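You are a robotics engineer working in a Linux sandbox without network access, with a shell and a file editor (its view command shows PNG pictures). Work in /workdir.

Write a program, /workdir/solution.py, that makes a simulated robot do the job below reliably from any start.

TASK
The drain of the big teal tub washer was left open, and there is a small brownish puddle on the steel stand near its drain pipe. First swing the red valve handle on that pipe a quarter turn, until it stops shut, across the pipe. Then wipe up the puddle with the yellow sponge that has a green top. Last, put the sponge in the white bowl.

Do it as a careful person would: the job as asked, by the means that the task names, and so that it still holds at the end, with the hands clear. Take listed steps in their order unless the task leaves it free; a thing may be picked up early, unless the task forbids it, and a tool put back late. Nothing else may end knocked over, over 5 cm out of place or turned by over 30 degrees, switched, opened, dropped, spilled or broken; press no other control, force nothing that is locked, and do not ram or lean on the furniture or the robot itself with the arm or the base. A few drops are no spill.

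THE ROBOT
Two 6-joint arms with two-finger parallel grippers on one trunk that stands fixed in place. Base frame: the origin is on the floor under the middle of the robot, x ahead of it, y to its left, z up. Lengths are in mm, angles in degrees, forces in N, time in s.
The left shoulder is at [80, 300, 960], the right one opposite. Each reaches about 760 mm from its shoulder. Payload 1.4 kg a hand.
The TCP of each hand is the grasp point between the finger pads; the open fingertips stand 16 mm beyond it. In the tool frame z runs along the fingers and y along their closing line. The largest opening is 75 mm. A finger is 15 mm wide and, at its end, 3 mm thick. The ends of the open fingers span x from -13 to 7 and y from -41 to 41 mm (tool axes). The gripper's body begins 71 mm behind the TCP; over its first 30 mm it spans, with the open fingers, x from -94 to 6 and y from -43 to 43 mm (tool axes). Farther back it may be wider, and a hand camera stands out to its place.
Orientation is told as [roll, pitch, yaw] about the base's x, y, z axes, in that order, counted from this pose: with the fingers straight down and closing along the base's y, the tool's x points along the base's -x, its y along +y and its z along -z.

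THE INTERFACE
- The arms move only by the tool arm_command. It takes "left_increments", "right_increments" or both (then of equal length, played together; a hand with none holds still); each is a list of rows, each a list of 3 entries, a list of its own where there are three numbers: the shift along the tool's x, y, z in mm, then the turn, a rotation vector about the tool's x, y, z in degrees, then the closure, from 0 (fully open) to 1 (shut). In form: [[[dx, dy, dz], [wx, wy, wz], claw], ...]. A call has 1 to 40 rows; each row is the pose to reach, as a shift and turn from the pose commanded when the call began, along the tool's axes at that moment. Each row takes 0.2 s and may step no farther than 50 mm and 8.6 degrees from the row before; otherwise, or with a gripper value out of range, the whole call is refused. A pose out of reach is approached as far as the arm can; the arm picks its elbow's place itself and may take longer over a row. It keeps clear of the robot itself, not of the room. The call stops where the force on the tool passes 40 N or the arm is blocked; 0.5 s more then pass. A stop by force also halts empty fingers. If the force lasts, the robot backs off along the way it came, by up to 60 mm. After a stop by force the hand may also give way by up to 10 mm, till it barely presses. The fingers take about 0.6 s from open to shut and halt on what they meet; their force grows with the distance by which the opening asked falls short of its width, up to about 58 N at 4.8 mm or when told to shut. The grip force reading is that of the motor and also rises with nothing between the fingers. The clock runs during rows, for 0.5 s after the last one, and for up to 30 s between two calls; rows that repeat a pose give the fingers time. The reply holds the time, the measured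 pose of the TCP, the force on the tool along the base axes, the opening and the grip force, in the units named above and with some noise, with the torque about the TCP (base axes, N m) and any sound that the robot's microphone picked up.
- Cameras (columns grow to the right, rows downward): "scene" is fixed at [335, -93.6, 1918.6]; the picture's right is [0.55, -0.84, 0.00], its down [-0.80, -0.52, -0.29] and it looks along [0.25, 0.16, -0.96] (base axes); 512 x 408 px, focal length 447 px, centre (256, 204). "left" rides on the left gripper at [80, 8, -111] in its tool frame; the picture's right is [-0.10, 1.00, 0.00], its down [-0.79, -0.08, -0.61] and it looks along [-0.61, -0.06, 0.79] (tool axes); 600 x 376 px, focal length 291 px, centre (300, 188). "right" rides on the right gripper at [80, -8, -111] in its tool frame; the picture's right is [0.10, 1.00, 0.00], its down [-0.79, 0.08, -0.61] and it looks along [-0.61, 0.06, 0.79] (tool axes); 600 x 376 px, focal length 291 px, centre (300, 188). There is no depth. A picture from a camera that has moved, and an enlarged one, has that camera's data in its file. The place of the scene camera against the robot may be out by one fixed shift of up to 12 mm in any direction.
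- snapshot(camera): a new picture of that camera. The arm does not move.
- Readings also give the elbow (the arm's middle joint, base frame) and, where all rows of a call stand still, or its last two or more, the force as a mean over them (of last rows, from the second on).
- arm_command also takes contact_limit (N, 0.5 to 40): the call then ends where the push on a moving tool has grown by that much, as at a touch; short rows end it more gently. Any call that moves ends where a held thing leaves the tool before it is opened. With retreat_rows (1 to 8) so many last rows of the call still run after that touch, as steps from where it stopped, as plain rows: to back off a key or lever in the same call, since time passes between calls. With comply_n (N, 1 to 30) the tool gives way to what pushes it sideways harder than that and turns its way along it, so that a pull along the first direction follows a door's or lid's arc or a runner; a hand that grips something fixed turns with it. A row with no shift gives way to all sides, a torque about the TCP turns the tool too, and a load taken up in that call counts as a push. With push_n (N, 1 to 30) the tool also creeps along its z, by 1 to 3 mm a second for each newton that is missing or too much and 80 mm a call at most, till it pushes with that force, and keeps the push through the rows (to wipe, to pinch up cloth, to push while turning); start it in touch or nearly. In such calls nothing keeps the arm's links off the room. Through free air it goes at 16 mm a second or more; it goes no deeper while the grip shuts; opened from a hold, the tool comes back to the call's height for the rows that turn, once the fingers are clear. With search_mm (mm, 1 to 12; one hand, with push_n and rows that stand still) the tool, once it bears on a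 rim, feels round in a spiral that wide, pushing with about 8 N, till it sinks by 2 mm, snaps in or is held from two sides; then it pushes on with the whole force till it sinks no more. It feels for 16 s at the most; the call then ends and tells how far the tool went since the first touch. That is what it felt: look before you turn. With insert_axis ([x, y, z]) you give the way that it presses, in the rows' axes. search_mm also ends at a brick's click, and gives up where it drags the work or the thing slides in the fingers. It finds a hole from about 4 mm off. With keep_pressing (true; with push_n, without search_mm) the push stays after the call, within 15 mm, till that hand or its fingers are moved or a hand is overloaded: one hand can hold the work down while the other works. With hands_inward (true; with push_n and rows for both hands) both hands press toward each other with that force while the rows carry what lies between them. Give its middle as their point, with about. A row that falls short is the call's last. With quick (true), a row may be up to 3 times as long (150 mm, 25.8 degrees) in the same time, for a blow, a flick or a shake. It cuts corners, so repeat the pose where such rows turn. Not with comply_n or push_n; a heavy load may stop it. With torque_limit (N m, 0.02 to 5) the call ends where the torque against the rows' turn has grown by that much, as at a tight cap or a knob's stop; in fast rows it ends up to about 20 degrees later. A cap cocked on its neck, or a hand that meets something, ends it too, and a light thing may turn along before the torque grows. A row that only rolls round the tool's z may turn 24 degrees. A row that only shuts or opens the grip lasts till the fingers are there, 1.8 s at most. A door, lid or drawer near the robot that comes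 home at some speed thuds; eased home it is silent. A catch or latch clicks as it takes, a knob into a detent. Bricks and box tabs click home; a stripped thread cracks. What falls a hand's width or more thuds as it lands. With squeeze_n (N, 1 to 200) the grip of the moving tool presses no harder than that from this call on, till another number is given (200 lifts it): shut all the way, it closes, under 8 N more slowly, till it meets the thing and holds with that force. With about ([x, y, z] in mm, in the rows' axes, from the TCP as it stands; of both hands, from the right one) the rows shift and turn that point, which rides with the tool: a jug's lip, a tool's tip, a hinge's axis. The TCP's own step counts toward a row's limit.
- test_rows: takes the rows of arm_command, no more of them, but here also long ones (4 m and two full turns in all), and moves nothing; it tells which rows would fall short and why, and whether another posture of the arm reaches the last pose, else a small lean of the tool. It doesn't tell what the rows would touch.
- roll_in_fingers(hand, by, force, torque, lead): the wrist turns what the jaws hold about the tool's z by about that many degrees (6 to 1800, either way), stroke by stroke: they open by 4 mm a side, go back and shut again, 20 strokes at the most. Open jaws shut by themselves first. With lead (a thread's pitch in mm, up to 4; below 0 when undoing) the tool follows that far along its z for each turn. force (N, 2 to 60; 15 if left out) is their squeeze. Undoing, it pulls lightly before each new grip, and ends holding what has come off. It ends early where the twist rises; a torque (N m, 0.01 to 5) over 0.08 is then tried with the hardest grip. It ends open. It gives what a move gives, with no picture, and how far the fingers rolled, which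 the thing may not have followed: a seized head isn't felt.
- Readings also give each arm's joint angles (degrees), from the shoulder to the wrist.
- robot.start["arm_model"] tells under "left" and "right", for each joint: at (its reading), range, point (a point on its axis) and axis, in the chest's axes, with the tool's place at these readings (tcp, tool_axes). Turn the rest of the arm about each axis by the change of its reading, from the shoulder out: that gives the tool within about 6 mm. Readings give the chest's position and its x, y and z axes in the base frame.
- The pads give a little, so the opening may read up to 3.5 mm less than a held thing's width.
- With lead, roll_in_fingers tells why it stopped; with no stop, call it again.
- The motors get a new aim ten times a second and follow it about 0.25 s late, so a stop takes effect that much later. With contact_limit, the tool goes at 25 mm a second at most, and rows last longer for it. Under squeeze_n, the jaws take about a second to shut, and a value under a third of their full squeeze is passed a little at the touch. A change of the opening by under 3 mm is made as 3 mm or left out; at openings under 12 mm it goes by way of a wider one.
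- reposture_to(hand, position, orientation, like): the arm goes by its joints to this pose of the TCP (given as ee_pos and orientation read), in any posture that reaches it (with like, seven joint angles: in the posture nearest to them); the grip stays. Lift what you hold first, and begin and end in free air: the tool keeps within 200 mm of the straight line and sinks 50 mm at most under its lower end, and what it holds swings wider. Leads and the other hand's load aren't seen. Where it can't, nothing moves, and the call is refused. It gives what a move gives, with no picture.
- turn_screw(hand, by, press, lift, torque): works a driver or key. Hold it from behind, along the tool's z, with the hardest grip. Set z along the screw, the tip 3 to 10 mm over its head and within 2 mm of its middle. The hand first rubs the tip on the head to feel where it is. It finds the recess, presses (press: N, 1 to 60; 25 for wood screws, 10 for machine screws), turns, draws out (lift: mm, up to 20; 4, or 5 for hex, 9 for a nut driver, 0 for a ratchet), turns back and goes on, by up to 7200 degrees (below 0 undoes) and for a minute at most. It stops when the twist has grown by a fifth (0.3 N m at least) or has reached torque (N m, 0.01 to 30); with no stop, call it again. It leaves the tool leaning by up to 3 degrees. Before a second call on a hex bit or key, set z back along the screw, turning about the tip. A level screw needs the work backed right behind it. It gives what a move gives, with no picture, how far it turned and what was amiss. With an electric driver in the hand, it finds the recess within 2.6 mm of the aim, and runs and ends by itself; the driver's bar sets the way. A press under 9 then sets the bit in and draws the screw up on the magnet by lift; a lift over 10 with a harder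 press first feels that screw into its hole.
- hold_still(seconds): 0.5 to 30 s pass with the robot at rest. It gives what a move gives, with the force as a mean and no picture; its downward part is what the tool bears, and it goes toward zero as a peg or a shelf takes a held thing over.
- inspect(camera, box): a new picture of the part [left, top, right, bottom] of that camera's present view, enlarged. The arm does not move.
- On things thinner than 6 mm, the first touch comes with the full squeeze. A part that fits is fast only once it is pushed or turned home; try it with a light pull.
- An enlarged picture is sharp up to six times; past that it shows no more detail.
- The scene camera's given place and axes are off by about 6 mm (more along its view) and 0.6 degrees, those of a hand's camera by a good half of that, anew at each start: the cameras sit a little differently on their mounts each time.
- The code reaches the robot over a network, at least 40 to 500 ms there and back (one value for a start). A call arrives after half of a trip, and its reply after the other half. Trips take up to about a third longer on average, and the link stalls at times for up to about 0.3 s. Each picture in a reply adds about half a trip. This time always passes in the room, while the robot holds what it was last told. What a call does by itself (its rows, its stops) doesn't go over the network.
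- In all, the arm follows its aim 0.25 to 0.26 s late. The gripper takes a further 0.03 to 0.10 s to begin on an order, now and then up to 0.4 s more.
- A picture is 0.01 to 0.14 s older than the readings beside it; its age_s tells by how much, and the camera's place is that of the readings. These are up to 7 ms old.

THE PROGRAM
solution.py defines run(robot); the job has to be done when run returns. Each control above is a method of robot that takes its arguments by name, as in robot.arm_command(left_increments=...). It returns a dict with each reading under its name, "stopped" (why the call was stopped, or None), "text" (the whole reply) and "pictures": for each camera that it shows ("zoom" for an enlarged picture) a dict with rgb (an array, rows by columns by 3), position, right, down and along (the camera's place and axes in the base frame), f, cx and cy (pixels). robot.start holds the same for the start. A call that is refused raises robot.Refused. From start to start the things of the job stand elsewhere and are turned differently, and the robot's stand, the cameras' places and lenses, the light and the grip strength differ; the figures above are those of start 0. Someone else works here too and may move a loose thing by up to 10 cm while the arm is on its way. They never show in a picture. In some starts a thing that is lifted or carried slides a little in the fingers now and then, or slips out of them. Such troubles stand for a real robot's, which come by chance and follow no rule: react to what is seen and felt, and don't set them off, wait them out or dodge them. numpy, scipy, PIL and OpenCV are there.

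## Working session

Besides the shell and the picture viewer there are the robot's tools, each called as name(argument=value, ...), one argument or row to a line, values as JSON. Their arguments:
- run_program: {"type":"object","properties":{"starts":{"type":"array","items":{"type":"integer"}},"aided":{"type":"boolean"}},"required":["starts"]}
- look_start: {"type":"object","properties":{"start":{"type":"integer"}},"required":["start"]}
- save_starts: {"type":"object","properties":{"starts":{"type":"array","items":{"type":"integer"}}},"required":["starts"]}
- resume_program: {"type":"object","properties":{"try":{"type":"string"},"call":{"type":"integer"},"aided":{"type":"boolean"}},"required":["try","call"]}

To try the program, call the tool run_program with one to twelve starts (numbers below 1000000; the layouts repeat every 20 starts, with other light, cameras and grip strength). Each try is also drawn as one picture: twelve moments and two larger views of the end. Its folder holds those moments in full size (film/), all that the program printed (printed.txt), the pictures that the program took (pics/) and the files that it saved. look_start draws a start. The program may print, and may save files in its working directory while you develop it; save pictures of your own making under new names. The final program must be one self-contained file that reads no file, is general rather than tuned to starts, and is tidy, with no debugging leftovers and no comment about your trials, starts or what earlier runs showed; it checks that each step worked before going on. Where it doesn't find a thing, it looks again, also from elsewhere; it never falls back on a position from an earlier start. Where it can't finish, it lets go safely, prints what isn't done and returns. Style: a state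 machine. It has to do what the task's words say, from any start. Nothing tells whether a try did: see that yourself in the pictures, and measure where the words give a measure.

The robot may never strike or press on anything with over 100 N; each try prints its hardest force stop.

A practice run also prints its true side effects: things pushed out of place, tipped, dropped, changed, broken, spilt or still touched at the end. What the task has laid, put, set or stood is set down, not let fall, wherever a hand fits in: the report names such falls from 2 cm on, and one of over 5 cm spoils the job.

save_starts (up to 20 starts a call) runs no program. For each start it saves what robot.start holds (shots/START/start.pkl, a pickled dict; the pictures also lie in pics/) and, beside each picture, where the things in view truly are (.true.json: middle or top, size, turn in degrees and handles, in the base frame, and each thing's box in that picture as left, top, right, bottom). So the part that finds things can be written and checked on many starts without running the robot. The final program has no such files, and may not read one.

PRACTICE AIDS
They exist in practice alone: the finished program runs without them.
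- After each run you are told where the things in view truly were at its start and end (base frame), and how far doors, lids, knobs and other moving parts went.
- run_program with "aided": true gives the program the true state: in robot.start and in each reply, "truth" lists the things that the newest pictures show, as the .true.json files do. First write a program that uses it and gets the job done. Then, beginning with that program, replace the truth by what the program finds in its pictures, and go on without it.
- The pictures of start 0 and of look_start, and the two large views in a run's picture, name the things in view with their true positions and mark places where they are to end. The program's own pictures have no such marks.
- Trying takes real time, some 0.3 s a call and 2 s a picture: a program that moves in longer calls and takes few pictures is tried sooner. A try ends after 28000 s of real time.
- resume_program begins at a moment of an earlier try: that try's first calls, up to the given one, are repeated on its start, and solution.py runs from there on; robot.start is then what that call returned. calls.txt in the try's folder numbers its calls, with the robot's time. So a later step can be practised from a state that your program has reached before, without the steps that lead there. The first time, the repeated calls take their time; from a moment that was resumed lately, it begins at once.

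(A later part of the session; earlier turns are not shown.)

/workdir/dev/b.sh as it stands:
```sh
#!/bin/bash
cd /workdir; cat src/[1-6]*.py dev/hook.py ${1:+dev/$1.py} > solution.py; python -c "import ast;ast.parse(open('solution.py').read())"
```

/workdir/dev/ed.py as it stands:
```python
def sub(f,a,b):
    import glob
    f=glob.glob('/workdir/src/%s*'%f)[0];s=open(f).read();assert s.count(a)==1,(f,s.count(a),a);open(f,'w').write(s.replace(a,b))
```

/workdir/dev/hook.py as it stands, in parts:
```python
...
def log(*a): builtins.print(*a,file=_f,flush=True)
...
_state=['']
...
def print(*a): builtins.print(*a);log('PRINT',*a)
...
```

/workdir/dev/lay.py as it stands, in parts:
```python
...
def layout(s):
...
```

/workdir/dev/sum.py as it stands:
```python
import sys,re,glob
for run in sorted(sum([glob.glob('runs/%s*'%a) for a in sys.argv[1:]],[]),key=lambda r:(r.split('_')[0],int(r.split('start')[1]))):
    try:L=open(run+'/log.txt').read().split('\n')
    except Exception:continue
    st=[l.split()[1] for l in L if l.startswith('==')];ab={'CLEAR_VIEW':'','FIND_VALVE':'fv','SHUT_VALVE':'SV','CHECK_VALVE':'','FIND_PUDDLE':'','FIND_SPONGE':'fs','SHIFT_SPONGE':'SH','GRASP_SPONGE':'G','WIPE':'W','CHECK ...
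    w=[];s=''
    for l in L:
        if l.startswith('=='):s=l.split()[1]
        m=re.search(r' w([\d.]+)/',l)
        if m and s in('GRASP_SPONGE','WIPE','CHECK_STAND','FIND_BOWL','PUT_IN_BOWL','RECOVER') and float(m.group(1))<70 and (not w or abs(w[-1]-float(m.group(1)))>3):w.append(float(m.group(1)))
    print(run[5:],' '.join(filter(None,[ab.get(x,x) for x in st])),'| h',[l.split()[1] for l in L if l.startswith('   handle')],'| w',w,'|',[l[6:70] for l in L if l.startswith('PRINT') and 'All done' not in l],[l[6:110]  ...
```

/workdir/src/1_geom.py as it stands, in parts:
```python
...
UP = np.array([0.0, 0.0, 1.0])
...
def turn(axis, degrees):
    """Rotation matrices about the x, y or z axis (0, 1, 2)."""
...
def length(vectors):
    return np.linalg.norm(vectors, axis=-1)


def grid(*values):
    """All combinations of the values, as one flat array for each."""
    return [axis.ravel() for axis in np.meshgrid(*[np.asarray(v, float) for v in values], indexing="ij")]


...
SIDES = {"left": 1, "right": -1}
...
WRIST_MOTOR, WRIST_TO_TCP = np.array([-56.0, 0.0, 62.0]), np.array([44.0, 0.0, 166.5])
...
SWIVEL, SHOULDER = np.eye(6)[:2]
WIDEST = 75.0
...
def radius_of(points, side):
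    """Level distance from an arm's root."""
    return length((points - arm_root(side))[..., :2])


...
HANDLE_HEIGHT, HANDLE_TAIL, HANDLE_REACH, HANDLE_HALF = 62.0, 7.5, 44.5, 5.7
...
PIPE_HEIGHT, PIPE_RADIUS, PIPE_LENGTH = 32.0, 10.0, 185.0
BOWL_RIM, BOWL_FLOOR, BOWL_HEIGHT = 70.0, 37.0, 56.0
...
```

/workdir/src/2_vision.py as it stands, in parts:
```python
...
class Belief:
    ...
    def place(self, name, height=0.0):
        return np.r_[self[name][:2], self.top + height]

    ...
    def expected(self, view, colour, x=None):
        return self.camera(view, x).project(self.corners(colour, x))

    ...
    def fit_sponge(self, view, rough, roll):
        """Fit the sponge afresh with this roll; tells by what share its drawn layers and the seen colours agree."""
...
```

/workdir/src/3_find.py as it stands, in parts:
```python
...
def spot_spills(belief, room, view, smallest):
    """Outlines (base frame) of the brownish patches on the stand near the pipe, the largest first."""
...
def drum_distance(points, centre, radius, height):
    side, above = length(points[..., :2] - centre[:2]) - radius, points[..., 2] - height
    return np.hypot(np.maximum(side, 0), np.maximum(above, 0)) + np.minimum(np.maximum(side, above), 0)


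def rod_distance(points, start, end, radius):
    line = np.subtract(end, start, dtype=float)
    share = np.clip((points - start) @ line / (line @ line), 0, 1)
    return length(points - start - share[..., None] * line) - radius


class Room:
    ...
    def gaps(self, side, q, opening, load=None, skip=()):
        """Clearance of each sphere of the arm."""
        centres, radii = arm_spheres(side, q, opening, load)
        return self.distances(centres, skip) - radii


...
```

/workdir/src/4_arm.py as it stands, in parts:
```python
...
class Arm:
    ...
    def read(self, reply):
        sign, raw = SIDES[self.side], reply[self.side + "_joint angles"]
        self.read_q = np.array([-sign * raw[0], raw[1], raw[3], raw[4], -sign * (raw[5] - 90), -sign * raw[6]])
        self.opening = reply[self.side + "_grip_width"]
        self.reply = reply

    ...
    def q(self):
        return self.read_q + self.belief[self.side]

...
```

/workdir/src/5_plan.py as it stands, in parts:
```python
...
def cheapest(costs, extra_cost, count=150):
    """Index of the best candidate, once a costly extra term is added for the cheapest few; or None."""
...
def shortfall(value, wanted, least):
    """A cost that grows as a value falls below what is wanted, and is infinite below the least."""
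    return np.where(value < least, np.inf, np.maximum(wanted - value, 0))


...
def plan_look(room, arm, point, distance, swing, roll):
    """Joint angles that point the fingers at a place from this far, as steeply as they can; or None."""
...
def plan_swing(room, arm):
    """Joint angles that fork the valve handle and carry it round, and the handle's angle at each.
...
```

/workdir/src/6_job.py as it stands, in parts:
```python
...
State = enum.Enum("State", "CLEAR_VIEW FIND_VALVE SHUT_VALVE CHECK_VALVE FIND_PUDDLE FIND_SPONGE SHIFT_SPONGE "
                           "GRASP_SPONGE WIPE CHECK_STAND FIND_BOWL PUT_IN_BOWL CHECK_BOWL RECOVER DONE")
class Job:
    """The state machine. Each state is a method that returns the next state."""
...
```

View /tmp/m.png

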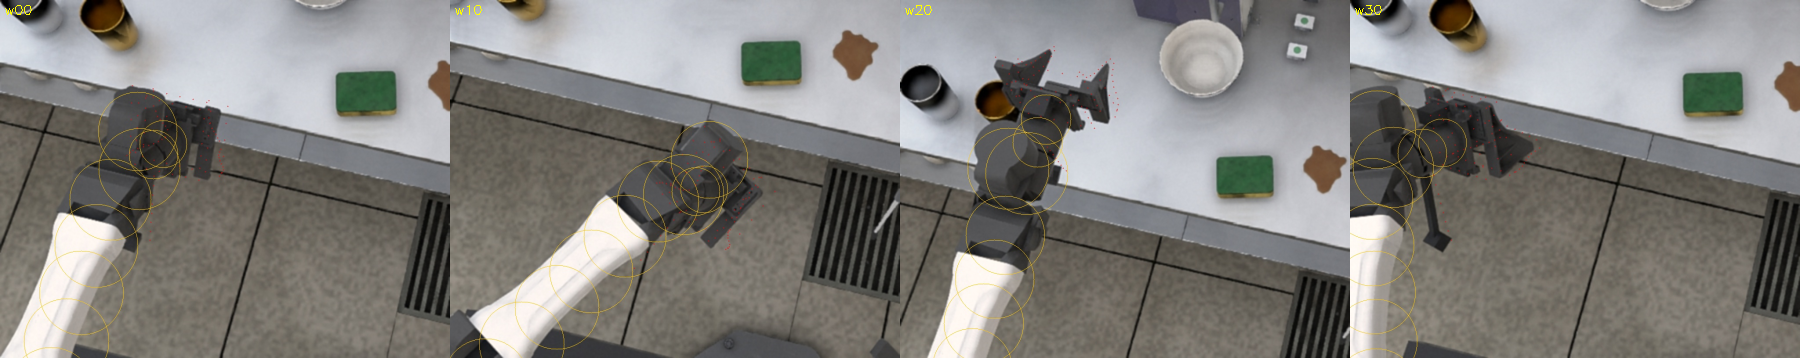

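```bash
cd /workdir && cat > dev/t_sw2.py <<'E'
exec(open('/workdir/dev/lay.py').read().split("if __name__")[0])
keep=WRIST_MOTOR.copy()
for s in range(20):
    B,room,arm,b=layout(s);arm.side=min(SIDES,key=lambda sd:radius_of(B.place('valve'),sd));r=[]
    for m in (keep,keep*0):
        WRIST_MOTOR[:]=m;r.append([plan_swing(room,arm)[0]]+[plan_look(room,arm,B.place('valve',HANDLE_HEIGHT),*v) for v in [(220, 20, -20), (150, -20, 20), (90, 0, 0),(110,0,0)]])
    print(s,[None if a is None else round(abs(a-b).max(),1) for a,b in zip(*r)],end=' ; ')
E
python dev/t_sw2.py | sed 's/np.float64//g'; cat src/[1-6]*.py | grep -v '# DEV' > /tmp/clean.py; python -m pyflakes /tmp/clean.py 2>&1 | head; awk 'length>120{print FILENAME": "FNR": "length}' /tmp/clean.py; grep -n 'log(' /tmp/clean.py | grep -v 'np.log'; wc /tmp/clean.py
```

```text
0 [(0.0), (0.0), (0.0), (0.0), (0.0)] ; 1 [(0.0), (0.0), (0.0), (0.0), (0.0)] ; 2 [(0.0), (0.0), (0.0), (0.0), (0.0)] ; 3 [(0.0), (0.0), (0.0), (0.0), (0.0)] ; 4 [(0.0), (0.0), (0.0), (0.0), (0.0)] ; 5 [(0.0), (0.0), (0.0), (0.0), (0.0)] ; 6 [(0.0), (0.0), (0.0), (0.0), (0.0)] ; 7 [(0.0), (0.0), (0.0), (0.0), (0.0)] ; 8 [(0.0), (0.0), (0.0), (0.0), (0.0)] ; 9 [(0.0), (0.0), (0.0), (0.0), (0.0)] ; 10 [(0.0), (0.0), (0.0), (0.0), (0.0)] ; 11 [(0.0), (0.0), (0.0), (0.0), (0.0)] ; 12 [(0.0), (0.0), (0.0), (0.0), (0.0)] ; 13 [(0.0), (0.0), (0.0), (0.0), (0.0)] ; 14 [(0.0), (0.0), (0.0), (0.0), (0.0)] ; 15 [(0.0), (0.0), (0.0), (0.0), (0.0)] ; 16 [(0.0), (0.0), (0.0), (0.0), (0.0)] ; 17 [(0.0), (0.0), (0.0), (0.0), (0.0)] ; 18 [(0.0), (0.0), (0.0), (0.0), (0.0)] ; 19 [(0.0), (0.0), (0.0), (0.0), (0.0)] ; 
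python3.13: No module named pyflakes
/tmp/clean.py: 458: 125
/tmp/clean.py: 692: 122
/tmp/clean.py: 696: 121
/tmp/clean.py: 720: 127
/tmp/clean.py: 857: 121
/tmp/clean.py: 883: 124
/tmp/clean.py: 1030: 126
/tmp/clean.py: 1106: 125
/tmp/clean.py: 1116: 122
/tmp/clean.py: 1120: 126
/tmp/clean.py: 1252: 125
/tmp/clean.py: 1347: 122
/tmp/clean.py: 1513: 123
 1582  9373 77953 /tmp/clean.py
```

```bash
cd /workdir && awk 'length>120{print FILENAME": "FNR": "$0}' src/*.py | grep -v DEV; python - <<'E'
import ast,re,collections
s=open('/tmp/clean.py').read();t=ast.parse(s)
names=collections.Counter(re.findall(r'[A-Za-z_][A-Za-z_0-9]*',s))
defs=set()
for n in ast.walk(t):
    if isinstance(n,(ast.FunctionDef,ast.ClassDef)):defs.add(n.name)
    if isinstance(n,ast.Name) and isinstance(n.ctx,ast.Store):defs.add(n.id)
    if isinstance(n,ast.Attribute) and isinstance(n.ctx,ast.Store):defs.add(n.attr)
print('once:',[d for d in defs if names[d]<2])
for f in ast.walk(t):
    if isinstance(f,ast.FunctionDef):
        st={n.id for n in ast.walk(f) if isinstance(n,ast.Name) and isinstance(n.ctx,ast.Store)}|{a.arg for a in f.args.args}
        ld={n.id for n in ast.walk(f) if isinstance(n,ast.Name) and isinstance(n.ctx,ast.Load)}
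        u=st-ld-{'_','self'}
        if u:print(f.name,u)
at_store={n.attr for n in ast.walk(t) if isinstance(n,ast.Attribute) and isinstance(n.ctx,ast.Store)};at_load={n.attr for n in ast.walk(t) if isinstance(n,ast.Attribute) and isinstance(n.ctx,ast.Load)}
print(at_store-at_load)
E
```

```text
src/2_vision.py: 253:         doubts = [(self.expected(view, colour, self.x + step) - expected).mean(0) for step in np.linalg.cholesky(self.cov).T]
src/3_find.py: 183:         """Distance from each point to the nearest obstacle; skip may name stand, handle, sponge and the bowl's inside."""
src/3_find.py: 187:         found += [rod_distance(local, bend, end, PIPE_RADIUS) for end in ([50, 0, PIPE_HEIGHT], [-PIPE_LENGTH, 0, -200])]
src/3_find.py: 211:         return drum_distance(points, np.zeros(2), np.interp(points[..., 2], [0, BOWL_HEIGHT], [50, BOWL_RIM + 1]), BOWL_HEIGHT)
src/4_arm.py: 132:         """A picture of the hand's camera, once the hand has come to rest, with the fingers and their load masked out."""
src/5_plan.py: 12:         points = np.vstack([belief.sponge_edge, belief.sponge_edge + belief.sponge_size[2] * UP]) @ self.lying.T + self.foot
src/5_plan.py: 159:         edges = (middle + share[:, None] * shift[i])[:, None] + room.belief.sponge_edge @ turn(2, -heading - share * twist[i])
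src/5_plan.py: 235:     best = cheapest(costs, lambda i: 2 * shortfall(room.gaps(arm.side, q[i], WIDEST, arm.load, ["stand"]).min(), 25, 8), 600)
src/5_plan.py: 245:     swing, pitch, short, height = grid(np.arange(-45, 46, 15), np.arange(-18, 25, 3), [0, 4, 8, 14], np.arange(14, 51, 2))
src/5_plan.py: 249:     costs = np.maximum(height, 3 * height - 64) + 0.7 * short + 0.2 * abs(pitch) + 0.05 * abs(swing) + shortfall(spare, 10, 4)
src/6_job.py: 122:             agreement, roll = max((copy.deepcopy(belief).fit_sponge(close, rough, roll), roll) for roll in (0, 90, -90, 180))
src/6_job.py: 218:         """Make sure that the sponge is still in the fingers, and well so: by feel, and in the hand's picture if given."""
src/6_job.py: 384:         spills = [spill for spill in spot_spills(belief, self.room, view, 10) if length(spill - place).min() < radius + 20]
once: ['shift_sponge', 'put_in_bowl', 'find_bowl', 'grasp_sponge', 'clear_view', 'check_bowl', 'find_puddle', '__getitem__', 'shut_valve', 'find_valve', 'check_stand', 'check_valve', 'find_sponge']
set()
```

```bash
cd /workdir && python - <<'E'
import sys;sys.path.insert(0,'dev')
from ed import sub
sub(2,'''        doubts = [(self.expected(view, colour, self.x + step) - expected).mean(0) for step in np.linalg.cholesky(self.cov).T]
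''','''        steps = np.linalg.cholesky(self.cov).T
        doubts = [(self.expected(view, colour, self.x + step) - expected).mean(0) for step in steps]
''')
sub(3,'''"""Distance from each point to the nearest obstacle; skip may name stand, handle, sponge and the bowl's inside."""''',
'''"""Distance to the nearest obstacle; skip may name the stand, handle, sponge and the bowl's inside."""''')
sub(3,'''        bend = [-PIPE_LENGTH, 0, PIPE_HEIGHT]
        found += [rod_distance(local, bend, end, PIPE_RADIUS) for end in ([50, 0, PIPE_HEIGHT], [-PIPE_LENGTH, 0, -200])]
''','''        bend, ends = [-PIPE_LENGTH, 0, PIPE_HEIGHT], ([50, 0, PIPE_HEIGHT], [-PIPE_LENGTH, 0, -200])
        found += [rod_distance(local, bend, end, PIPE_RADIUS) for end in ends]
''')
sub(3,'''        return drum_distance(points, np.zeros(2), np.interp(points[..., 2], [0, BOWL_HEIGHT], [50, BOWL_RIM + 1]), BOWL_HEIGHT)
''','''        radius = np.interp(points[..., 2], [0, BOWL_HEIGHT], [50, BOWL_RIM + 1])
        return drum_distance(points, np.zeros(2), radius, BOWL_HEIGHT)
''')
sub(4,'''"""A picture of the hand's camera, once the hand has come to rest, with the fingers and their load masked out."""''',
'''"""A picture of the hand's camera at rest, with the fingers and their load masked out."""''')
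sub(5,'''        points = np.vstack([belief.sponge_edge, belief.sponge_edge + belief.sponge_size[2] * UP]) @ self.lying.T + self.foot
        self.spheres = np.c_[points, np.zeros(len(points))]
''','''        points = np.vstack([belief.sponge_edge, belief.sponge_edge + belief.sponge_size[2] * UP])
        self.spheres = np.c_[points @ self.lying.T + self.foot, np.zeros(len(points))]
''')
sub(5,'''        edges = (middle + share[:, None] * shift[i])[:, None] + room.belief.sponge_edge @ turn(2, -heading - share * twist[i])
''','''        middles = middle + share[:, None] * shift[i]
        edges = middles[:, None] + room.belief.sponge_edge @ turn(2, -heading - share * twist[i])
''')
sub(5,'''    best = cheapest(costs, lambda i: 2 * shortfall(room.gaps(arm.side, q[i], WIDEST, arm.load, ["stand"]).min(), 25, 8), 600)
''','''
    def crowding(i):
        return 2 * shortfall(room.gaps(arm.side, q[i], WIDEST, arm.load, ["stand"]).min(), 25, 8)
    best = cheapest(costs, crowding, 600)
''')
sub(5,'''    swing, pitch, short, height = grid(np.arange(-45, 46, 15), np.arange(-18, 25, 3), [0, 4, 8, 14], np.arange(14, 51, 2))
''','''    swing, pitch, short, height = grid(range(-45, 46, 15), range(-18, 25, 3), [0, 4, 8, 14], range(14, 51, 2))
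''')
sub(5,'''    costs = np.maximum(height, 3 * height - 64) + 0.7 * short + 0.2 * abs(pitch) + 0.05 * abs(swing) + shortfall(spare, 10, 4)
''','''    costs = np.maximum(height, 3 * height - 64) + 0.7 * short + 0.2 * abs(pitch) + 0.05 * abs(swing)
    costs += shortfall(spare, 10, 4)
''')
sub(6,'''            agreement, roll = max((copy.deepcopy(belief).fit_sponge(close, rough, roll), roll) for roll in (0, 90, -90, 180))
''','''            fits = [(copy.deepcopy(belief).fit_sponge(close, rough, roll), roll) for roll in (0, 90, -90, 180)]
            agreement, roll = max(fits)
''')
sub(6,'''"""Make sure that the sponge is still in the fingers, and well so: by feel, and in the hand's picture if given."""''',
'''"""Make sure that the sponge still sits well in the fingers: by feel, and in the hand's picture if given."""''')
sub(6,'''        spills = [spill for spill in spot_spills(belief, self.room, view, 10) if length(spill - place).min() < radius + 20]
''','''        spills = spot_spills(belief, self.room, view, 10)
        spills = [spill for spill in spills if length(spill - place).min() < radius + 20]
''')
sub(6,'''            return State.FIND_VALVE
        return State.FIND_SPONGE if self.visits[State.FIND_SPONGE] else State.FIND_PUDDLE
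''','''            return State.FIND_VALVE
        if self.wiped:
            return State.CHECK_BOWL
        return State.FIND_SPONGE if self.visits[State.FIND_SPONGE] else State.FIND_PUDDLE
''')
E
awk 'length>120{print FILENAME": "FNR": "$0}' src/*.py | grep -v DEV; python dev/t_plan.py | sed 's/ [0-9.]*s//g' > /tmp/p3.txt; diff /tmp/p1.txt /tmp/p3.txt; cat dev/e13.py; echo; cat dev/e14.py
```

```text
# faults: sponge moved before hover, drop on the way to the puddle, bowl moved before hover
_done=set();_rng=np.random.default_rng(int(time.time()))
def once(k):
    if k in _done:return False
    _done.add(k);log('FAULT',k);return True
def drop(self):
    a=self.arm;rows=lambda c:{a.side+'_increments':[[[0,0,0],[0,0,0],c]]*4}
    self.robot.arm_command(**rows(0));a.read(self.robot.arm_command(**rows(1)))
def shove(self,name,d):
    for _ in range(50):
        v=d*way(_rng.uniform(0,360))
        if self.room.on_stand(self.belief.place(name)+v,50) and radius_of(self.belief.place(name)+v,self.arm.side)<(660 if name=='sponge' else 750):break
    self.belief[name][:2]+=v[:2];log('  shove',v)
_wrap(Job,'grasp_sponge',None,lambda self:once('sponge early') and shove(self,'sponge',60))
_wrap(Job,'wipe',None,lambda self:once('drop') and drop(self))
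_wrap(Job,'put_in_bowl',None,lambda self:once('bowl early') and shove(self,'bowl',70))

# faults: sponge moved after hover, drop on the way to the bowl, bowl moved after hover
exec_=None
_done=set();_rng=np.random.default_rng(int(time.time()))
def once(k):
    if k in _done:return False
    _done.add(k);log('FAULT',k);return True
def drop(self):
    a=self.arm;rows=lambda c:{a.side+'_increments':[[[0,0,0],[0,0,0],c]]*4}
    self.robot.arm_command(**rows(0));a.read(self.robot.arm_command(**rows(1)))
def shove(self,name,d):
    for _ in range(50):
        v=d*way(_rng.uniform(0,360))
        if self.room.on_stand(self.belief.place(name)+v,50) and radius_of(self.belief.place(name)+v,self.arm.side)<(660 if name=='sponge' else 750):break
    self.belief[name][:2]+=v[:2];log('  shove',v)
_sip=Job.sponge_in_place
def sip(self,arm):
    if _state[0]=='grasp_sponge' and self.visits[State.GRASP_SPONGE]==1:
        if once('sponge late'):shove(self,'sponge',25)
        return True
    return _sip(self,arm)
Job.sponge_in_place=sip
def put(self):
    if once('drop'):drop(self)
    elif once('bowl late'):shove(self,'bowl',40)
_wrap(Job,'put_in_bowl',None,put)
_bip=Job.bowl_in_place
Job.bowl_in_place=lambda self,v:once('skip') or _bip(self,v)
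```

```bash
cd /workdir && cat > dev/e19.py <<'E'

# fault: the sponge slips out above the bowl, or on the way there
_done=set()
def once(k):
    if k in _done:return False
    _done.add(k);log('FAULT',k);return True
def drop(self):
    a=self.arm;rows=lambda c:{a.side+'_increments':[[[0,0,0],[0,0,0],c]]*4}
    self.robot.arm_command(**rows(0));a.read(self.robot.arm_command(**rows(1)))
_mv=Job.move
def mv(self,arm,goal,speed=170.0):
    if _state[0]=='put_in_bowl' and once('drop'):
        k=round(self.belief['valve'][0])
        share=1.0 if k<640 else 0.62
        _mv(self,arm,arm.goal+share*(goal-arm.goal)-(share<1)*2*SHOULDER,speed);drop(self)
    _mv(self,arm,goal,speed)
Job.move=mv
E
dev/b.sh e19
```

```text
(no output)
```

run_program(
  starts=[10,13,15],
  aided=true,
)

```text
start 10: the program ran to its end; ended at 167 s after 100 calls; force stops 0; side effects: sponge was let fall 4 cm into its place; picture: runs/030_start10/film.png
truly, at the start (base frame, mm): washer drain valve middle [623.0, -130.0, 919.0], turned to 90.0 degrees (shut 0.0, open 90.0); sponge middle [648.0, 167.0, 878.0]; enamel bowl middle [655.0, 406.0, 890.0], turned -29.0 degrees; steel beaker middle [540.0, 550.0, 912.0], turned -180.0 degrees; blue flannel middle [583.0, -622.0, 865.0], its own corners [[483.0, -518.0, 865.0], [477.0, -715.0, 865.0], [676.0, -722.0, 865.0], [681.0, -525.0, 865.0]], 100% lying open; steriliser door middle [784.0, 295.0, 987.0], turned to 0.0 degrees (shut 0.0, open 105.0); steel beaker middle [540.0, 680.0, 912.0], turned -90.0 degrees; washing tablet middle [780.0, 100.0, 869.0], turned -90.0 degrees
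truly, at the end (base frame, mm): washer drain valve middle [610.0, -143.0, 919.0], turned to -0.0 degrees (shut 0.0, open 90.0); sponge middle [648.0, 404.0, 898.0]; enamel bowl middle [655.0, 406.0, 890.0], turned -29.0 degrees; steel beaker middle [540.0, 550.0, 912.0], turned -180.0 degrees; steel beaker middle [540.0, 680.0, 912.0], turned -90.0 degrees; blue flannel middle [583.0, -622.0, 865.0], its own corners [[483.0, -518.0, 865.0], [477.0, -715.0, 865.0], [676.0, -722.0, 865.0], [681.0, -525.0, 865.0]], 100% lying open
truly, parts that move: washer drain valve turns from 0 (shut) to 90 (open) degrees: 90 at the start, -0 to 90 on the way, -0 at the end; steriliser door turns from 0 (shut) to 105 (open) degrees: 0 at the start, 0 to 0 on the way, 0 at the end; washer lid turns from 0 (shut) to 92 (open) degrees: -0 at the start, -0 to -0 on the way, -0 at the end; washer crank turns from 0 (shut) to 360 (open) degrees: 0 at the start, 0 to 0 on the way, 0 at the end; steriliser key slides from 0 (shut) to 3 (open) mm: -0 at the start, -0 to -0 on the way, -0 at the end; backflush valve turns from 0 (shut) to 90 (open) degrees: -0 at the start, -0 to -0 on the way, -0 at the end; filter pump slides from 0 (shut) to 60 (open) mm: -0 at the start, -0 to -0 on the way, -0 at the end
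PUT_IN_BOWL: the sponge has slipped out
All done.

start 13: the program ran to its end; ended at 260 s after 154 calls; force stops 0; side effects: none; picture: runs/030_start13/film.png
truly, at the start (base frame, mm): washer drain valve middle [673.0, -180.0, 919.0], turned to 90.0 degrees (shut 0.0, open 90.0); sponge middle [539.0, 128.0, 878.0]; enamel bowl middle [723.0, 270.0, 890.0], turned -35.0 degrees; steel beaker middle [590.0, 500.0, 912.0], turned -180.0 degrees; steel beaker middle [590.0, 630.0, 912.0], turned -90.0 degrees; blue flannel middle [633.0, -672.0, 865.0], its own corners [[533.0, -568.0, 865.0], [527.0, -765.0, 865.0], [726.0, -772.0, 865.0], [731.0, -575.0, 865.0]], 100% lying open
truly, at the end (base frame, mm): washer drain valve middle [660.0, -193.0, 919.0], turned to -0.0 degrees (shut 0.0, open 90.0); sponge middle [725.0, 268.0, 894.0]; enamel bowl middle [723.0, 270.0, 890.0], turned -35.0 degrees; steel beaker middle [590.0, 500.0, 912.0], turned -180.0 degrees; steel beaker middle [590.0, 630.0, 912.0], turned -90.0 degrees; blue flannel middle [633.0, -672.0, 865.0], its own corners [[533.0, -568.0, 865.0], [527.0, -765.0, 865.0], [726.0, -772.0, 865.0], [731.0, -575.0, 865.0]], 100% lying open
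truly, parts that move: washer drain valve turns from 0 (shut) to 90 (open) degrees: 90 at the start, -0 to 90 on the way, -0 at the end; steriliser door turns from 0 (shut) to 105 (open) degrees: 0 at the start, 0 to 0 on the way, 0 at the end; washer lid turns from 0 (shut) to 92 (open) degrees: -0 at the start, -0 to -0 on the way, -0 at the end; washer crank turns from 0 (shut) to 360 (open) degrees: 0 at the start, 0 to 0 on the way, 0 at the end; steriliser key slides from 0 (shut) to 3 (open) mm: -0 at the start, -0 to -0 on the way, -0 at the end; backflush valve turns from 0 (shut) to 90 (open) degrees: -0 at the start, -0 to -0 on the way, -0 at the end; filter pump slides from 0 (shut) to 60 (open) mm: -0 at the start, -0 to -0 on the way, -0 at the end
PUT_IN_BOWL: the sponge has slipped out
All done.

start 15: the program ran to its end; ended at 284 s after 156 calls; force stops 0; side effects: none; picture: runs/030_start15/film.png
truly, at the start (base frame, mm): washer drain valve middle [673.0, -80.0, 919.0], turned to 90.0 degrees (shut 0.0, open 90.0); sponge middle [564.0, 238.0, 878.0]; enamel bowl middle [730.0, 355.0, 890.0], turned -145.0 degrees; steel beaker middle [590.0, 600.0, 912.0], turned -180.0 degrees; blue flannel middle [633.0, -572.0, 865.0], its own corners [[533.0, -468.0, 865.0], [527.0, -665.0, 865.0], [726.0, -672.0, 865.0], [731.0, -475.0, 865.0]], 100% lying open
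truly, at the end (base frame, mm): washer drain valve middle [660.0, -93.0, 919.0], turned to -0.0 degrees (shut 0.0, open 90.0); sponge middle [731.0, 353.0, 894.0]; enamel bowl middle [730.0, 355.0, 890.0], turned -145.0 degrees; steel beaker middle [590.0, 600.0, 912.0], turned -180.0 degrees; blue flannel middle [633.0, -572.0, 865.0], its own corners [[533.0, -468.0, 865.0], [527.0, -665.0, 865.0], [726.0, -672.0, 865.0], [731.0, -475.0, 865.0]], 100% lying open; steel beaker middle [590.0, 730.0, 912.0], turned -90.0 degrees
truly, parts that move: washer drain valve turns from 0 (shut) to 90 (open) degrees: 90 at the start, -0 to 90 on the way, -0 at the end; steriliser door turns from 0 (shut) to 105 (open) degrees: 0 at the start, 0 to 0 on the way, 0 at the end; washer lid turns from 0 (shut) to 92 (open) degrees: -0 at the start, -0 to -0 on the way, -0 at the end; washer crank turns from 0 (shut) to 360 (open) degrees: 0 at the start, 0 to 0 on the way, 0 at the end; steriliser key slides from 0 (shut) to 3 (open) mm: -0 at the start, -0 to -0 on the way, -0 at the end; backflush valve turns from 0 (shut) to 90 (open) degrees: -0 at the start, -0 to -0 on the way, -0 at the end; filter pump slides from 0 (shut) to 60 (open) mm: -0 at the start, -0 to -0 on the way, -0 at the end
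PUT_IN_BOWL: the sponge has slipped out
All done.
```

```bash
cd /workdir && python dev/sum.py 030; for s in 13 15; do grep -v '   pic' runs/030_start$s/log.txt | awk '/FAULT/{p=1} p' | grep -v '   obs\|   bowl' | cut -c1-150 | head -52; echo; done
```

```text
030_start10 fv SV fs G W P REC cb | h ['-90.9'] | w [35.1, 0.0, 20.0] | ['PUT_IN_BOWL: the sponge has slipped out'] []
030_start13 fv SV fs G W P REC cb fs SH fs G P cb | h ['-90.1'] | w [33.9, 0.0, 19.9, 37.5] | ['PUT_IN_BOWL: the sponge has slipped out'] []
030_start15 fv SV fs G W P REC cb fs SH fs G P cb | h ['-92.4'] | w [35.9, 0.5, 20.5, 35.9] | ['PUT_IN_BOWL: the sponge has slipped out'] []
FAULT drop
   l t152 [695.7 162.1 984.3] h-13 t54 miss [-0.   0.9  0.1] F [-7.  2. -2.] w32.5/10 sp [696. 159. 973.] -14 top 993.0
   l t163 [720.6 272.5 966.3] h-2 t53 miss [0.  2.4 5.3] F [-3.  1.  0.] w0.0/0 sp [713. 161. 878.] -10 top 894.0
PRINT PUT_IN_BOWL: the sponge has slipped out
== RECOVER t 164.3
   l t167 [719.9 272.6 965. ] h-2 t53 miss [-0.7  0.  -1.3] F [-6.  0. -1.] w19.9/0 sp [713. 161. 878.] -10 top 894.0
   l t169 [ 705.   272.1 1021.9] h-2 t55 miss [ 0.3 -1.1  3.6] F [-1.  1. -4.] w19.9/0 sp [713. 161. 878.] -10 top 894.0
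   l t171 [ 703.4  272.7 1033.9] h-3 t56 miss [-1.3 -0.5 15.5] F [-4.  0. -2.] w74.8/0 sp [713. 161. 878.] -10 top 894.0
   l t175 [ 312.   416.  1029.9] h25 t46 miss [ 1.7 -0.8  4. ] F [3. 0. 2.] w74.8/0 sp [713. 161. 878.] -10 top 894.0
== CHECK_BOWL t 174.6
== FIND_SPONGE t 174.6
   sponge 35 [711.3 160.3 170. ] 0.9613486353095082 0
   l t182 [ 586.7  238.8 1024. ] h-32 t45 miss [ 0.5 -0.7 -1.5] F [-6. -0. -3.] w74.8/0 sp [713. 161. 878.] -10 top 894.0
   l t186 [621.4 153.9 971.4] h3 t45 miss [ 1.7 -1.9  2.5] F [-1.  0.  1.] w74.8/0 sp [713. 161. 878.] -10 top 894.0
   plan_grasp 0.3s None
== SHIFT_SPONGE t 186.8
   plan_shift 1.3s 
   l t192 [623.5 152.8 970.7] h3 t46 miss [ 3.7 -1.2  1.3] F [ 2. -2.  2.] w47.9/0 sp [713. 161. 878.] -10 top 894.0
   l t194 [704.4 156.9 935.4] h17 t56 miss [ 1.3 -0.4  1.9] F [-3.  0.  1.] w47.9/0 sp [713. 161. 878.] -10 top 894.0
   l t198 [704.1 158.6 908.1] h18 t56 miss [ 1.   1.3 -0.4] F [-0. -1.  0.] w47.9/0 sp [713. 161. 878.] -10 top 894.0
   l t199 [704.1 158.4 903.6] h18 t56 miss [ 1.   1.1 -4.9] F [13. -4.  3.] w47.9/0 sp [713. 161. 878.] -10 top 894.0
   l t202 [643.9 140.7 905.9] h18 t56 miss [ 0.8  3.4 -2.7] F [ 7. -3.  2.] w47.9/0 sp [654. 147. 878.] -9 top 896.0
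   l t203 [644.  139.8 909.7] h18 t56 miss [0.9 2.5 1.2] F [-5.  4. -3.] w47.9/0 sp [653. 147. 878.] -10 top 894.0
   l t204 [643.6 137.3 949.4] h18 t56 miss [0.5 0.  0.9] F [ 1.  1. -2.] w47.9/0 sp [653. 146. 878.] -11 top 894.0
   l t206 [642.9 137.5 950.4] h18 t56 miss [-0.2  0.2  1.9] F [ 1.  0. -2.] w74.8/0 sp [653. 146. 878.] -11 top 894.0
== FIND_SPONGE t 206.1
   l t210 [ 309.8  416.3 1029.6] h25 t46 miss [-0.5 -0.5  3.7] F [2. 1. 2.] w74.8/0 sp [653. 146. 878.] -11 top 894.0
   sponge 42 [651.8 145.6 169.7] 0.9605509773004492 0
   l t216 [ 544.6  194.2 1049.8] h-24 t35 miss [ 1.4 -1.8  1. ] F [-5.  1. -2.] w74.8/0 sp [653. 146. 878.] -11 top 894.0
   l t220 [583.1 141.7 984.8] h0 t35 miss [ 5.  -3.3  1.4] F [ 1. -0.  1.] w74.8/0 sp [653. 146. 878.] -11 top 894.0
   plan_grasp 0.0s (array([  0. ,   0. , -21.1]), array([-15.2,  53.9,  55.4,  28.8,  -3. ,  -3.4]))
== GRASP_SPONGE t 221.3
   plan_grasp 0.0s (array([  0. ,   0. , -21.1]), array([-15.2,  53.9,  55.4,  28.8,  -3. ,  -3.4]))
   l t224 [655.7 146.2 932.8] h-11 t42 miss [3.2 0.7 2.6] F [-8.  2. -1.] w74.8/0 sp [653. 146. 878.] -11 top 894.0
   plan_grasp 0.0s (array([  0. ,   0. , -21.1]), array([-15.1,  53.6,  55.8,  28.6,  -3.1,  -3.5]))
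   l t227 [653.9 149.  921.4] h-10 t42 miss [ 1.8  1.8 -0.9] F [ 9. -2.  1.] w74.8/0 sp [653. 146. 878.] -11 top 894.0
   l t230 [652.7 148.4 882.8] h-10 t42 miss [ 0.7  1.2 -0.5] F [ 1. -0.  1.] w74.8/0 sp [653. 146. 878.] -11 top 894.0
   l t234 [654.5 148.1 880.9] h-10 t42 miss [ 2.5  0.9 -2.4] F [ 2. -1.  2.] w37.5/9 sp [656. 149. 879.] -10 top 896.0
   l t236 [652.2 149.9 903.7] h-10 t42 miss [ 0.2  2.7 -1.6] F [ 0.  0. -3.] w36.1/9 sp [654. 150. 898.] -10 top 916.0
   load 46 True
== FIND_BOWL t 236.8
   l t240 [607.2  25.2 960.3] h-22 t42 miss [-0.1 -2.2 -1. ] F [-0.  0.  0.] w36.1/9 sp [610.  27. 955.] -23 top 973.0
== PUT_IN_BOWL t 239.9
   plan_release 0.8s 
   l t246 [719.8 268.8 965.8] h-3 t53 miss [ 0.7  0.3 -2.6] F [-2.  0. -0.] w36.1/9 sp [723. 269. 961.] -1 top 985.0
   load 49 True
   l t250 [720.3 269.5 899.9] h-3 t50 miss [  1.2   1.  -11.3] F [-12.  -0.  -2.] w36.1/9 sp [723. 268. 897.] -1 top 918.0
   l t252 [720.4 268.3 901.5] h-3 t51 miss [ 1.3 -0.2 -9.7] F [-3. -0. -1.] w75.0/0 sp [725. 268. 894.] -1 top 913.0
   l t255 [712.7 268.7 974.2] h-3 t52 miss [ 1.5 -0.1 10.1] F [ 2. -0. -1.] w75.0/0 sp [725. 268. 894.] -1 top 913.0
== CHECK_BOWL t 255.0
   l t259 [ 307.1  416.3 1030. ] h26 t45 miss [-3.3 -0.5  4.1] F [3. 0. 2.] w75.0/0 sp [725. 268. 894.] -1 top 913.0
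PRINT All done.

FAULT drop
   l t163 [708.4 273.  985.2] h-3 t54 miss [ 2.   0.  -1.3] F [-8.  1. -3.] w33.3/10 sp [709. 258. 981.] 0 top 1003.0
   l t175 [732.2 365.9 967. ] h6 t56 miss [-0.3  0.9  1.5] F [-16.  -2.  -3.] w0.5/0 sp [736. 155. 878.] 27 top 894.0
PRINT PUT_IN_BOWL: the sponge has slipped out
== RECOVER t 176.1
   l t179 [732.8 364.8 969.2] h6 t57 miss [ 0.3 -1.2  2.5] F [ 0. -0. -0.] w20.5/0 sp [736. 155. 878.] 27 top 894.0
   l t181 [ 715.4  363.4 1014.5] h6 t57 miss [-0.5 -0.9 -3.1] F [ 3.  0. -0.] w20.5/0 sp [736. 155. 878.] 27 top 894.0
   l t183 [ 714.2  363.3 1024. ] h6 t58 miss [-1.7 -1.   6.4] F [9. 0. 3.] w74.9/0 sp [736. 155. 878.] 27 top 894.0
   l t187 [ 310.4  415.7 1029.3] h24 t45 miss [ 0.1 -1.1  3.4] F [2. 0. 3.] w74.9/0 sp [736. 155. 878.] 27 top 894.0
== CHECK_BOWL t 187.2
== FIND_SPONGE t 187.2
   sponge 35 [738.2 162.9  27.2] 0.9769170944159278 180
   l t196 [ 616.1  242.5 1023. ] h-31 t45 miss [2.5 1.  0.2] F [-7.  0. -2.] w74.9/0 sp [736. 155. 878.] 27 top 894.0
   l t200 [643.1 155.4 957.9] h4 t50 miss [ 1.7 -2.7  0. ] F [1. 0. 2.] w74.9/0 sp [736. 155. 878.] 27 top 894.0
   plan_grasp 0.0s None
== SHIFT_SPONGE t 201.8
   plan_shift 1.1s 
   l t207 [643.6 156.4 955.7] h4 t50 miss [ 1.2 -1.3 -2.5] F [-1.  0.  1.] w47.8/0 sp [736. 155. 878.] 27 top 894.0
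   l t209 [732.2 165.  930.3] h-11 t56 miss [ 1.1 -1.4 -1.3] F [-12.   2.  -1.] w47.8/0 sp [736. 155. 878.] 27 top 894.0
   l t213 [730.5 164.2 904.7] h-11 t56 miss [-0.7 -2.2 -1.9] F [-0. -0. -1.] w47.8/0 sp [737. 155. 878.] 27 top 894.0
   l t214 [728.6 165.8 901.8] h-11 t55 miss [-2.5 -0.7 -4.8] F [14. -3.  2.] w47.8/0 sp [736. 156. 878.] 26 top 895.0
   l t217 [671.4 187.5 901.3] h-26 t55 miss [-0.5 -1.2 -5.3] F [10. -2.  2.] w47.8/0 sp [679. 176. 878.] 11 top 895.0
   l t218 [673.1 186.6 904.9] h-26 t56 miss [ 1.1 -2.1 -1.7] F [-5. -1. -2.] w47.8/0 sp [680. 176. 878.] 12 top 894.0
   l t220 [672.8 189.6 948. ] h-26 t56 miss [0.9 0.9 1.4] F [ 6. -2. -2.] w47.8/0 sp [680. 176. 878.] 12 top 894.0
   l t222 [672.4 190.  947.8] h-26 t56 miss [0.5 1.2 1.2] F [ 0.  0. -2.] w74.9/0 sp [680. 176. 878.] 12 top 894.0
== FIND_SPONGE t 222.1
   l t226 [ 309.1  421.  1031.9] h25 t46 miss [-1.3  4.3  6. ] F [2. 1. 3.] w74.9/0 sp [680. 176. 878.] 12 top 894.0
   sponge 42 [681.9 182.7  12.2] 0.9724639008456207 180
   l t234 [ 565.2  255.  1034.2] h-31 t40 miss [-2.3  2.1 -1.5] F [-5.  0. -3.] w74.9/0 sp [680. 176. 878.] 12 top 894.0
   l t238 [599.4 175.5 974.1] h4 t40 miss [-1.1 -2.2 -0.7] F [-1.  0.  2.] w74.9/0 sp [680. 176. 878.] 12 top 894.0
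   plan_grasp 0.0s (array([ -0. ,   0. , -21.1]), array([-14.1,  60.8,  44.3,  31.9, -18.3, -18.6]))
== GRASP_SPONGE t 239.3
   plan_grasp 0.0s (array([ -0. ,   0. , -21.1]), array([-14.1,  60.8,  44.3,  31.9, -18.3, -18.6]))
   l t243 [684.5 184.5 924.5] h12 t46 miss [ 0.6  0.6 -3.8] F [-9.  3. -3.] w74.9/0 sp [680. 176. 878.] 12 top 894.0
   plan_grasp 0.0s (array([ -0. ,   0. , -21.1]), array([-13.9,  59.4,  47.1,  30.4, -18. , -18.3]))
   l t246 [682.6 185.3 919.5] h11 t46 miss [ 1.7 -0.4 -0.6] F [ 0. -2.  0.] w74.9/0 sp [680. 176. 878.] 12 top 894.0
   l t249 [682.1 185.8 883.4] h11 t46 miss [1.1 0.1 2.3] F [-8.  2. -2.] w74.9/0 sp [680. 176. 878.] 12 top 894.0
   l t254 [683.1 185.4 883.2] h11 t46 miss [ 2.1 -0.2  2.1] F [-5.  2. -1.] w35.9/9 sp [680. 174. 880.] 11 top 897.0
   l t255 [682.9 186.3 910.2] h11 t46 miss [1.9 0.7 7. ] F [10. -3.  2.] w34.6/9 sp [680. 174. 906.] 11 top 924.0
   load 46 True
== FIND_BOWL t 256.5
   l t260 [672.4 142.3 956.6] h7 t48 miss [ 1.  -0.3 -2.6] F [-11.   5.  -3.] w34.6/9 sp [668. 135. 951.] 8 top 970.0
== PUT_IN_BOWL t 259.5
   plan_release 1.0s 
   l t268 [730.9 365.8 969.5] h5 t57 miss [-0.5  0.2  3.3] F [-6.  0. -1.] w34.6/10 sp [731. 352. 963.] 3 top 987.0
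   load 49 True
   l t273 [730.4 365.8 906.6] h5 t55 miss [-1.   0.1 -4.4] F [11.  0.  0.] w34.6/10 sp [731. 352. 899.] 3 top 922.0
   l t274 [730.1 365.8 905.9] h5 t54 miss [-1.3  0.1 -5.2] F [ 1. -1. -2.] w74.6/0 sp [731. 353. 894.] 6 top 912.0
   l t278 [720.  364.8 966.3] h5 t54 miss [-0.4 -0.1 -1.5] F [-1.  0. -2.] w74.6/0 sp [731. 353. 894.] 6 top 912.0
== CHECK_BOWL t 277.8
   l t282 [ 309.1  420.3 1032.9] h26 t46 miss [-1.2  3.6  7. ] F [ 3. -1.  3.] w74.6/0 sp [731. 353. 894.] 6 top 912.0
PRINT All done.
```

```bash
cd /workdir && cat src/[1-6]*.py | grep -v '# DEV' > solution.py && cp solution.py final_v1.py && python -c "import solution; print(solution.run)" && grep -n 'open(\|DEV\|pickle\|truth' solution.py; rm -rf __pycache__
```

```text
<function run at 0x7fa98f2c2c00>
```

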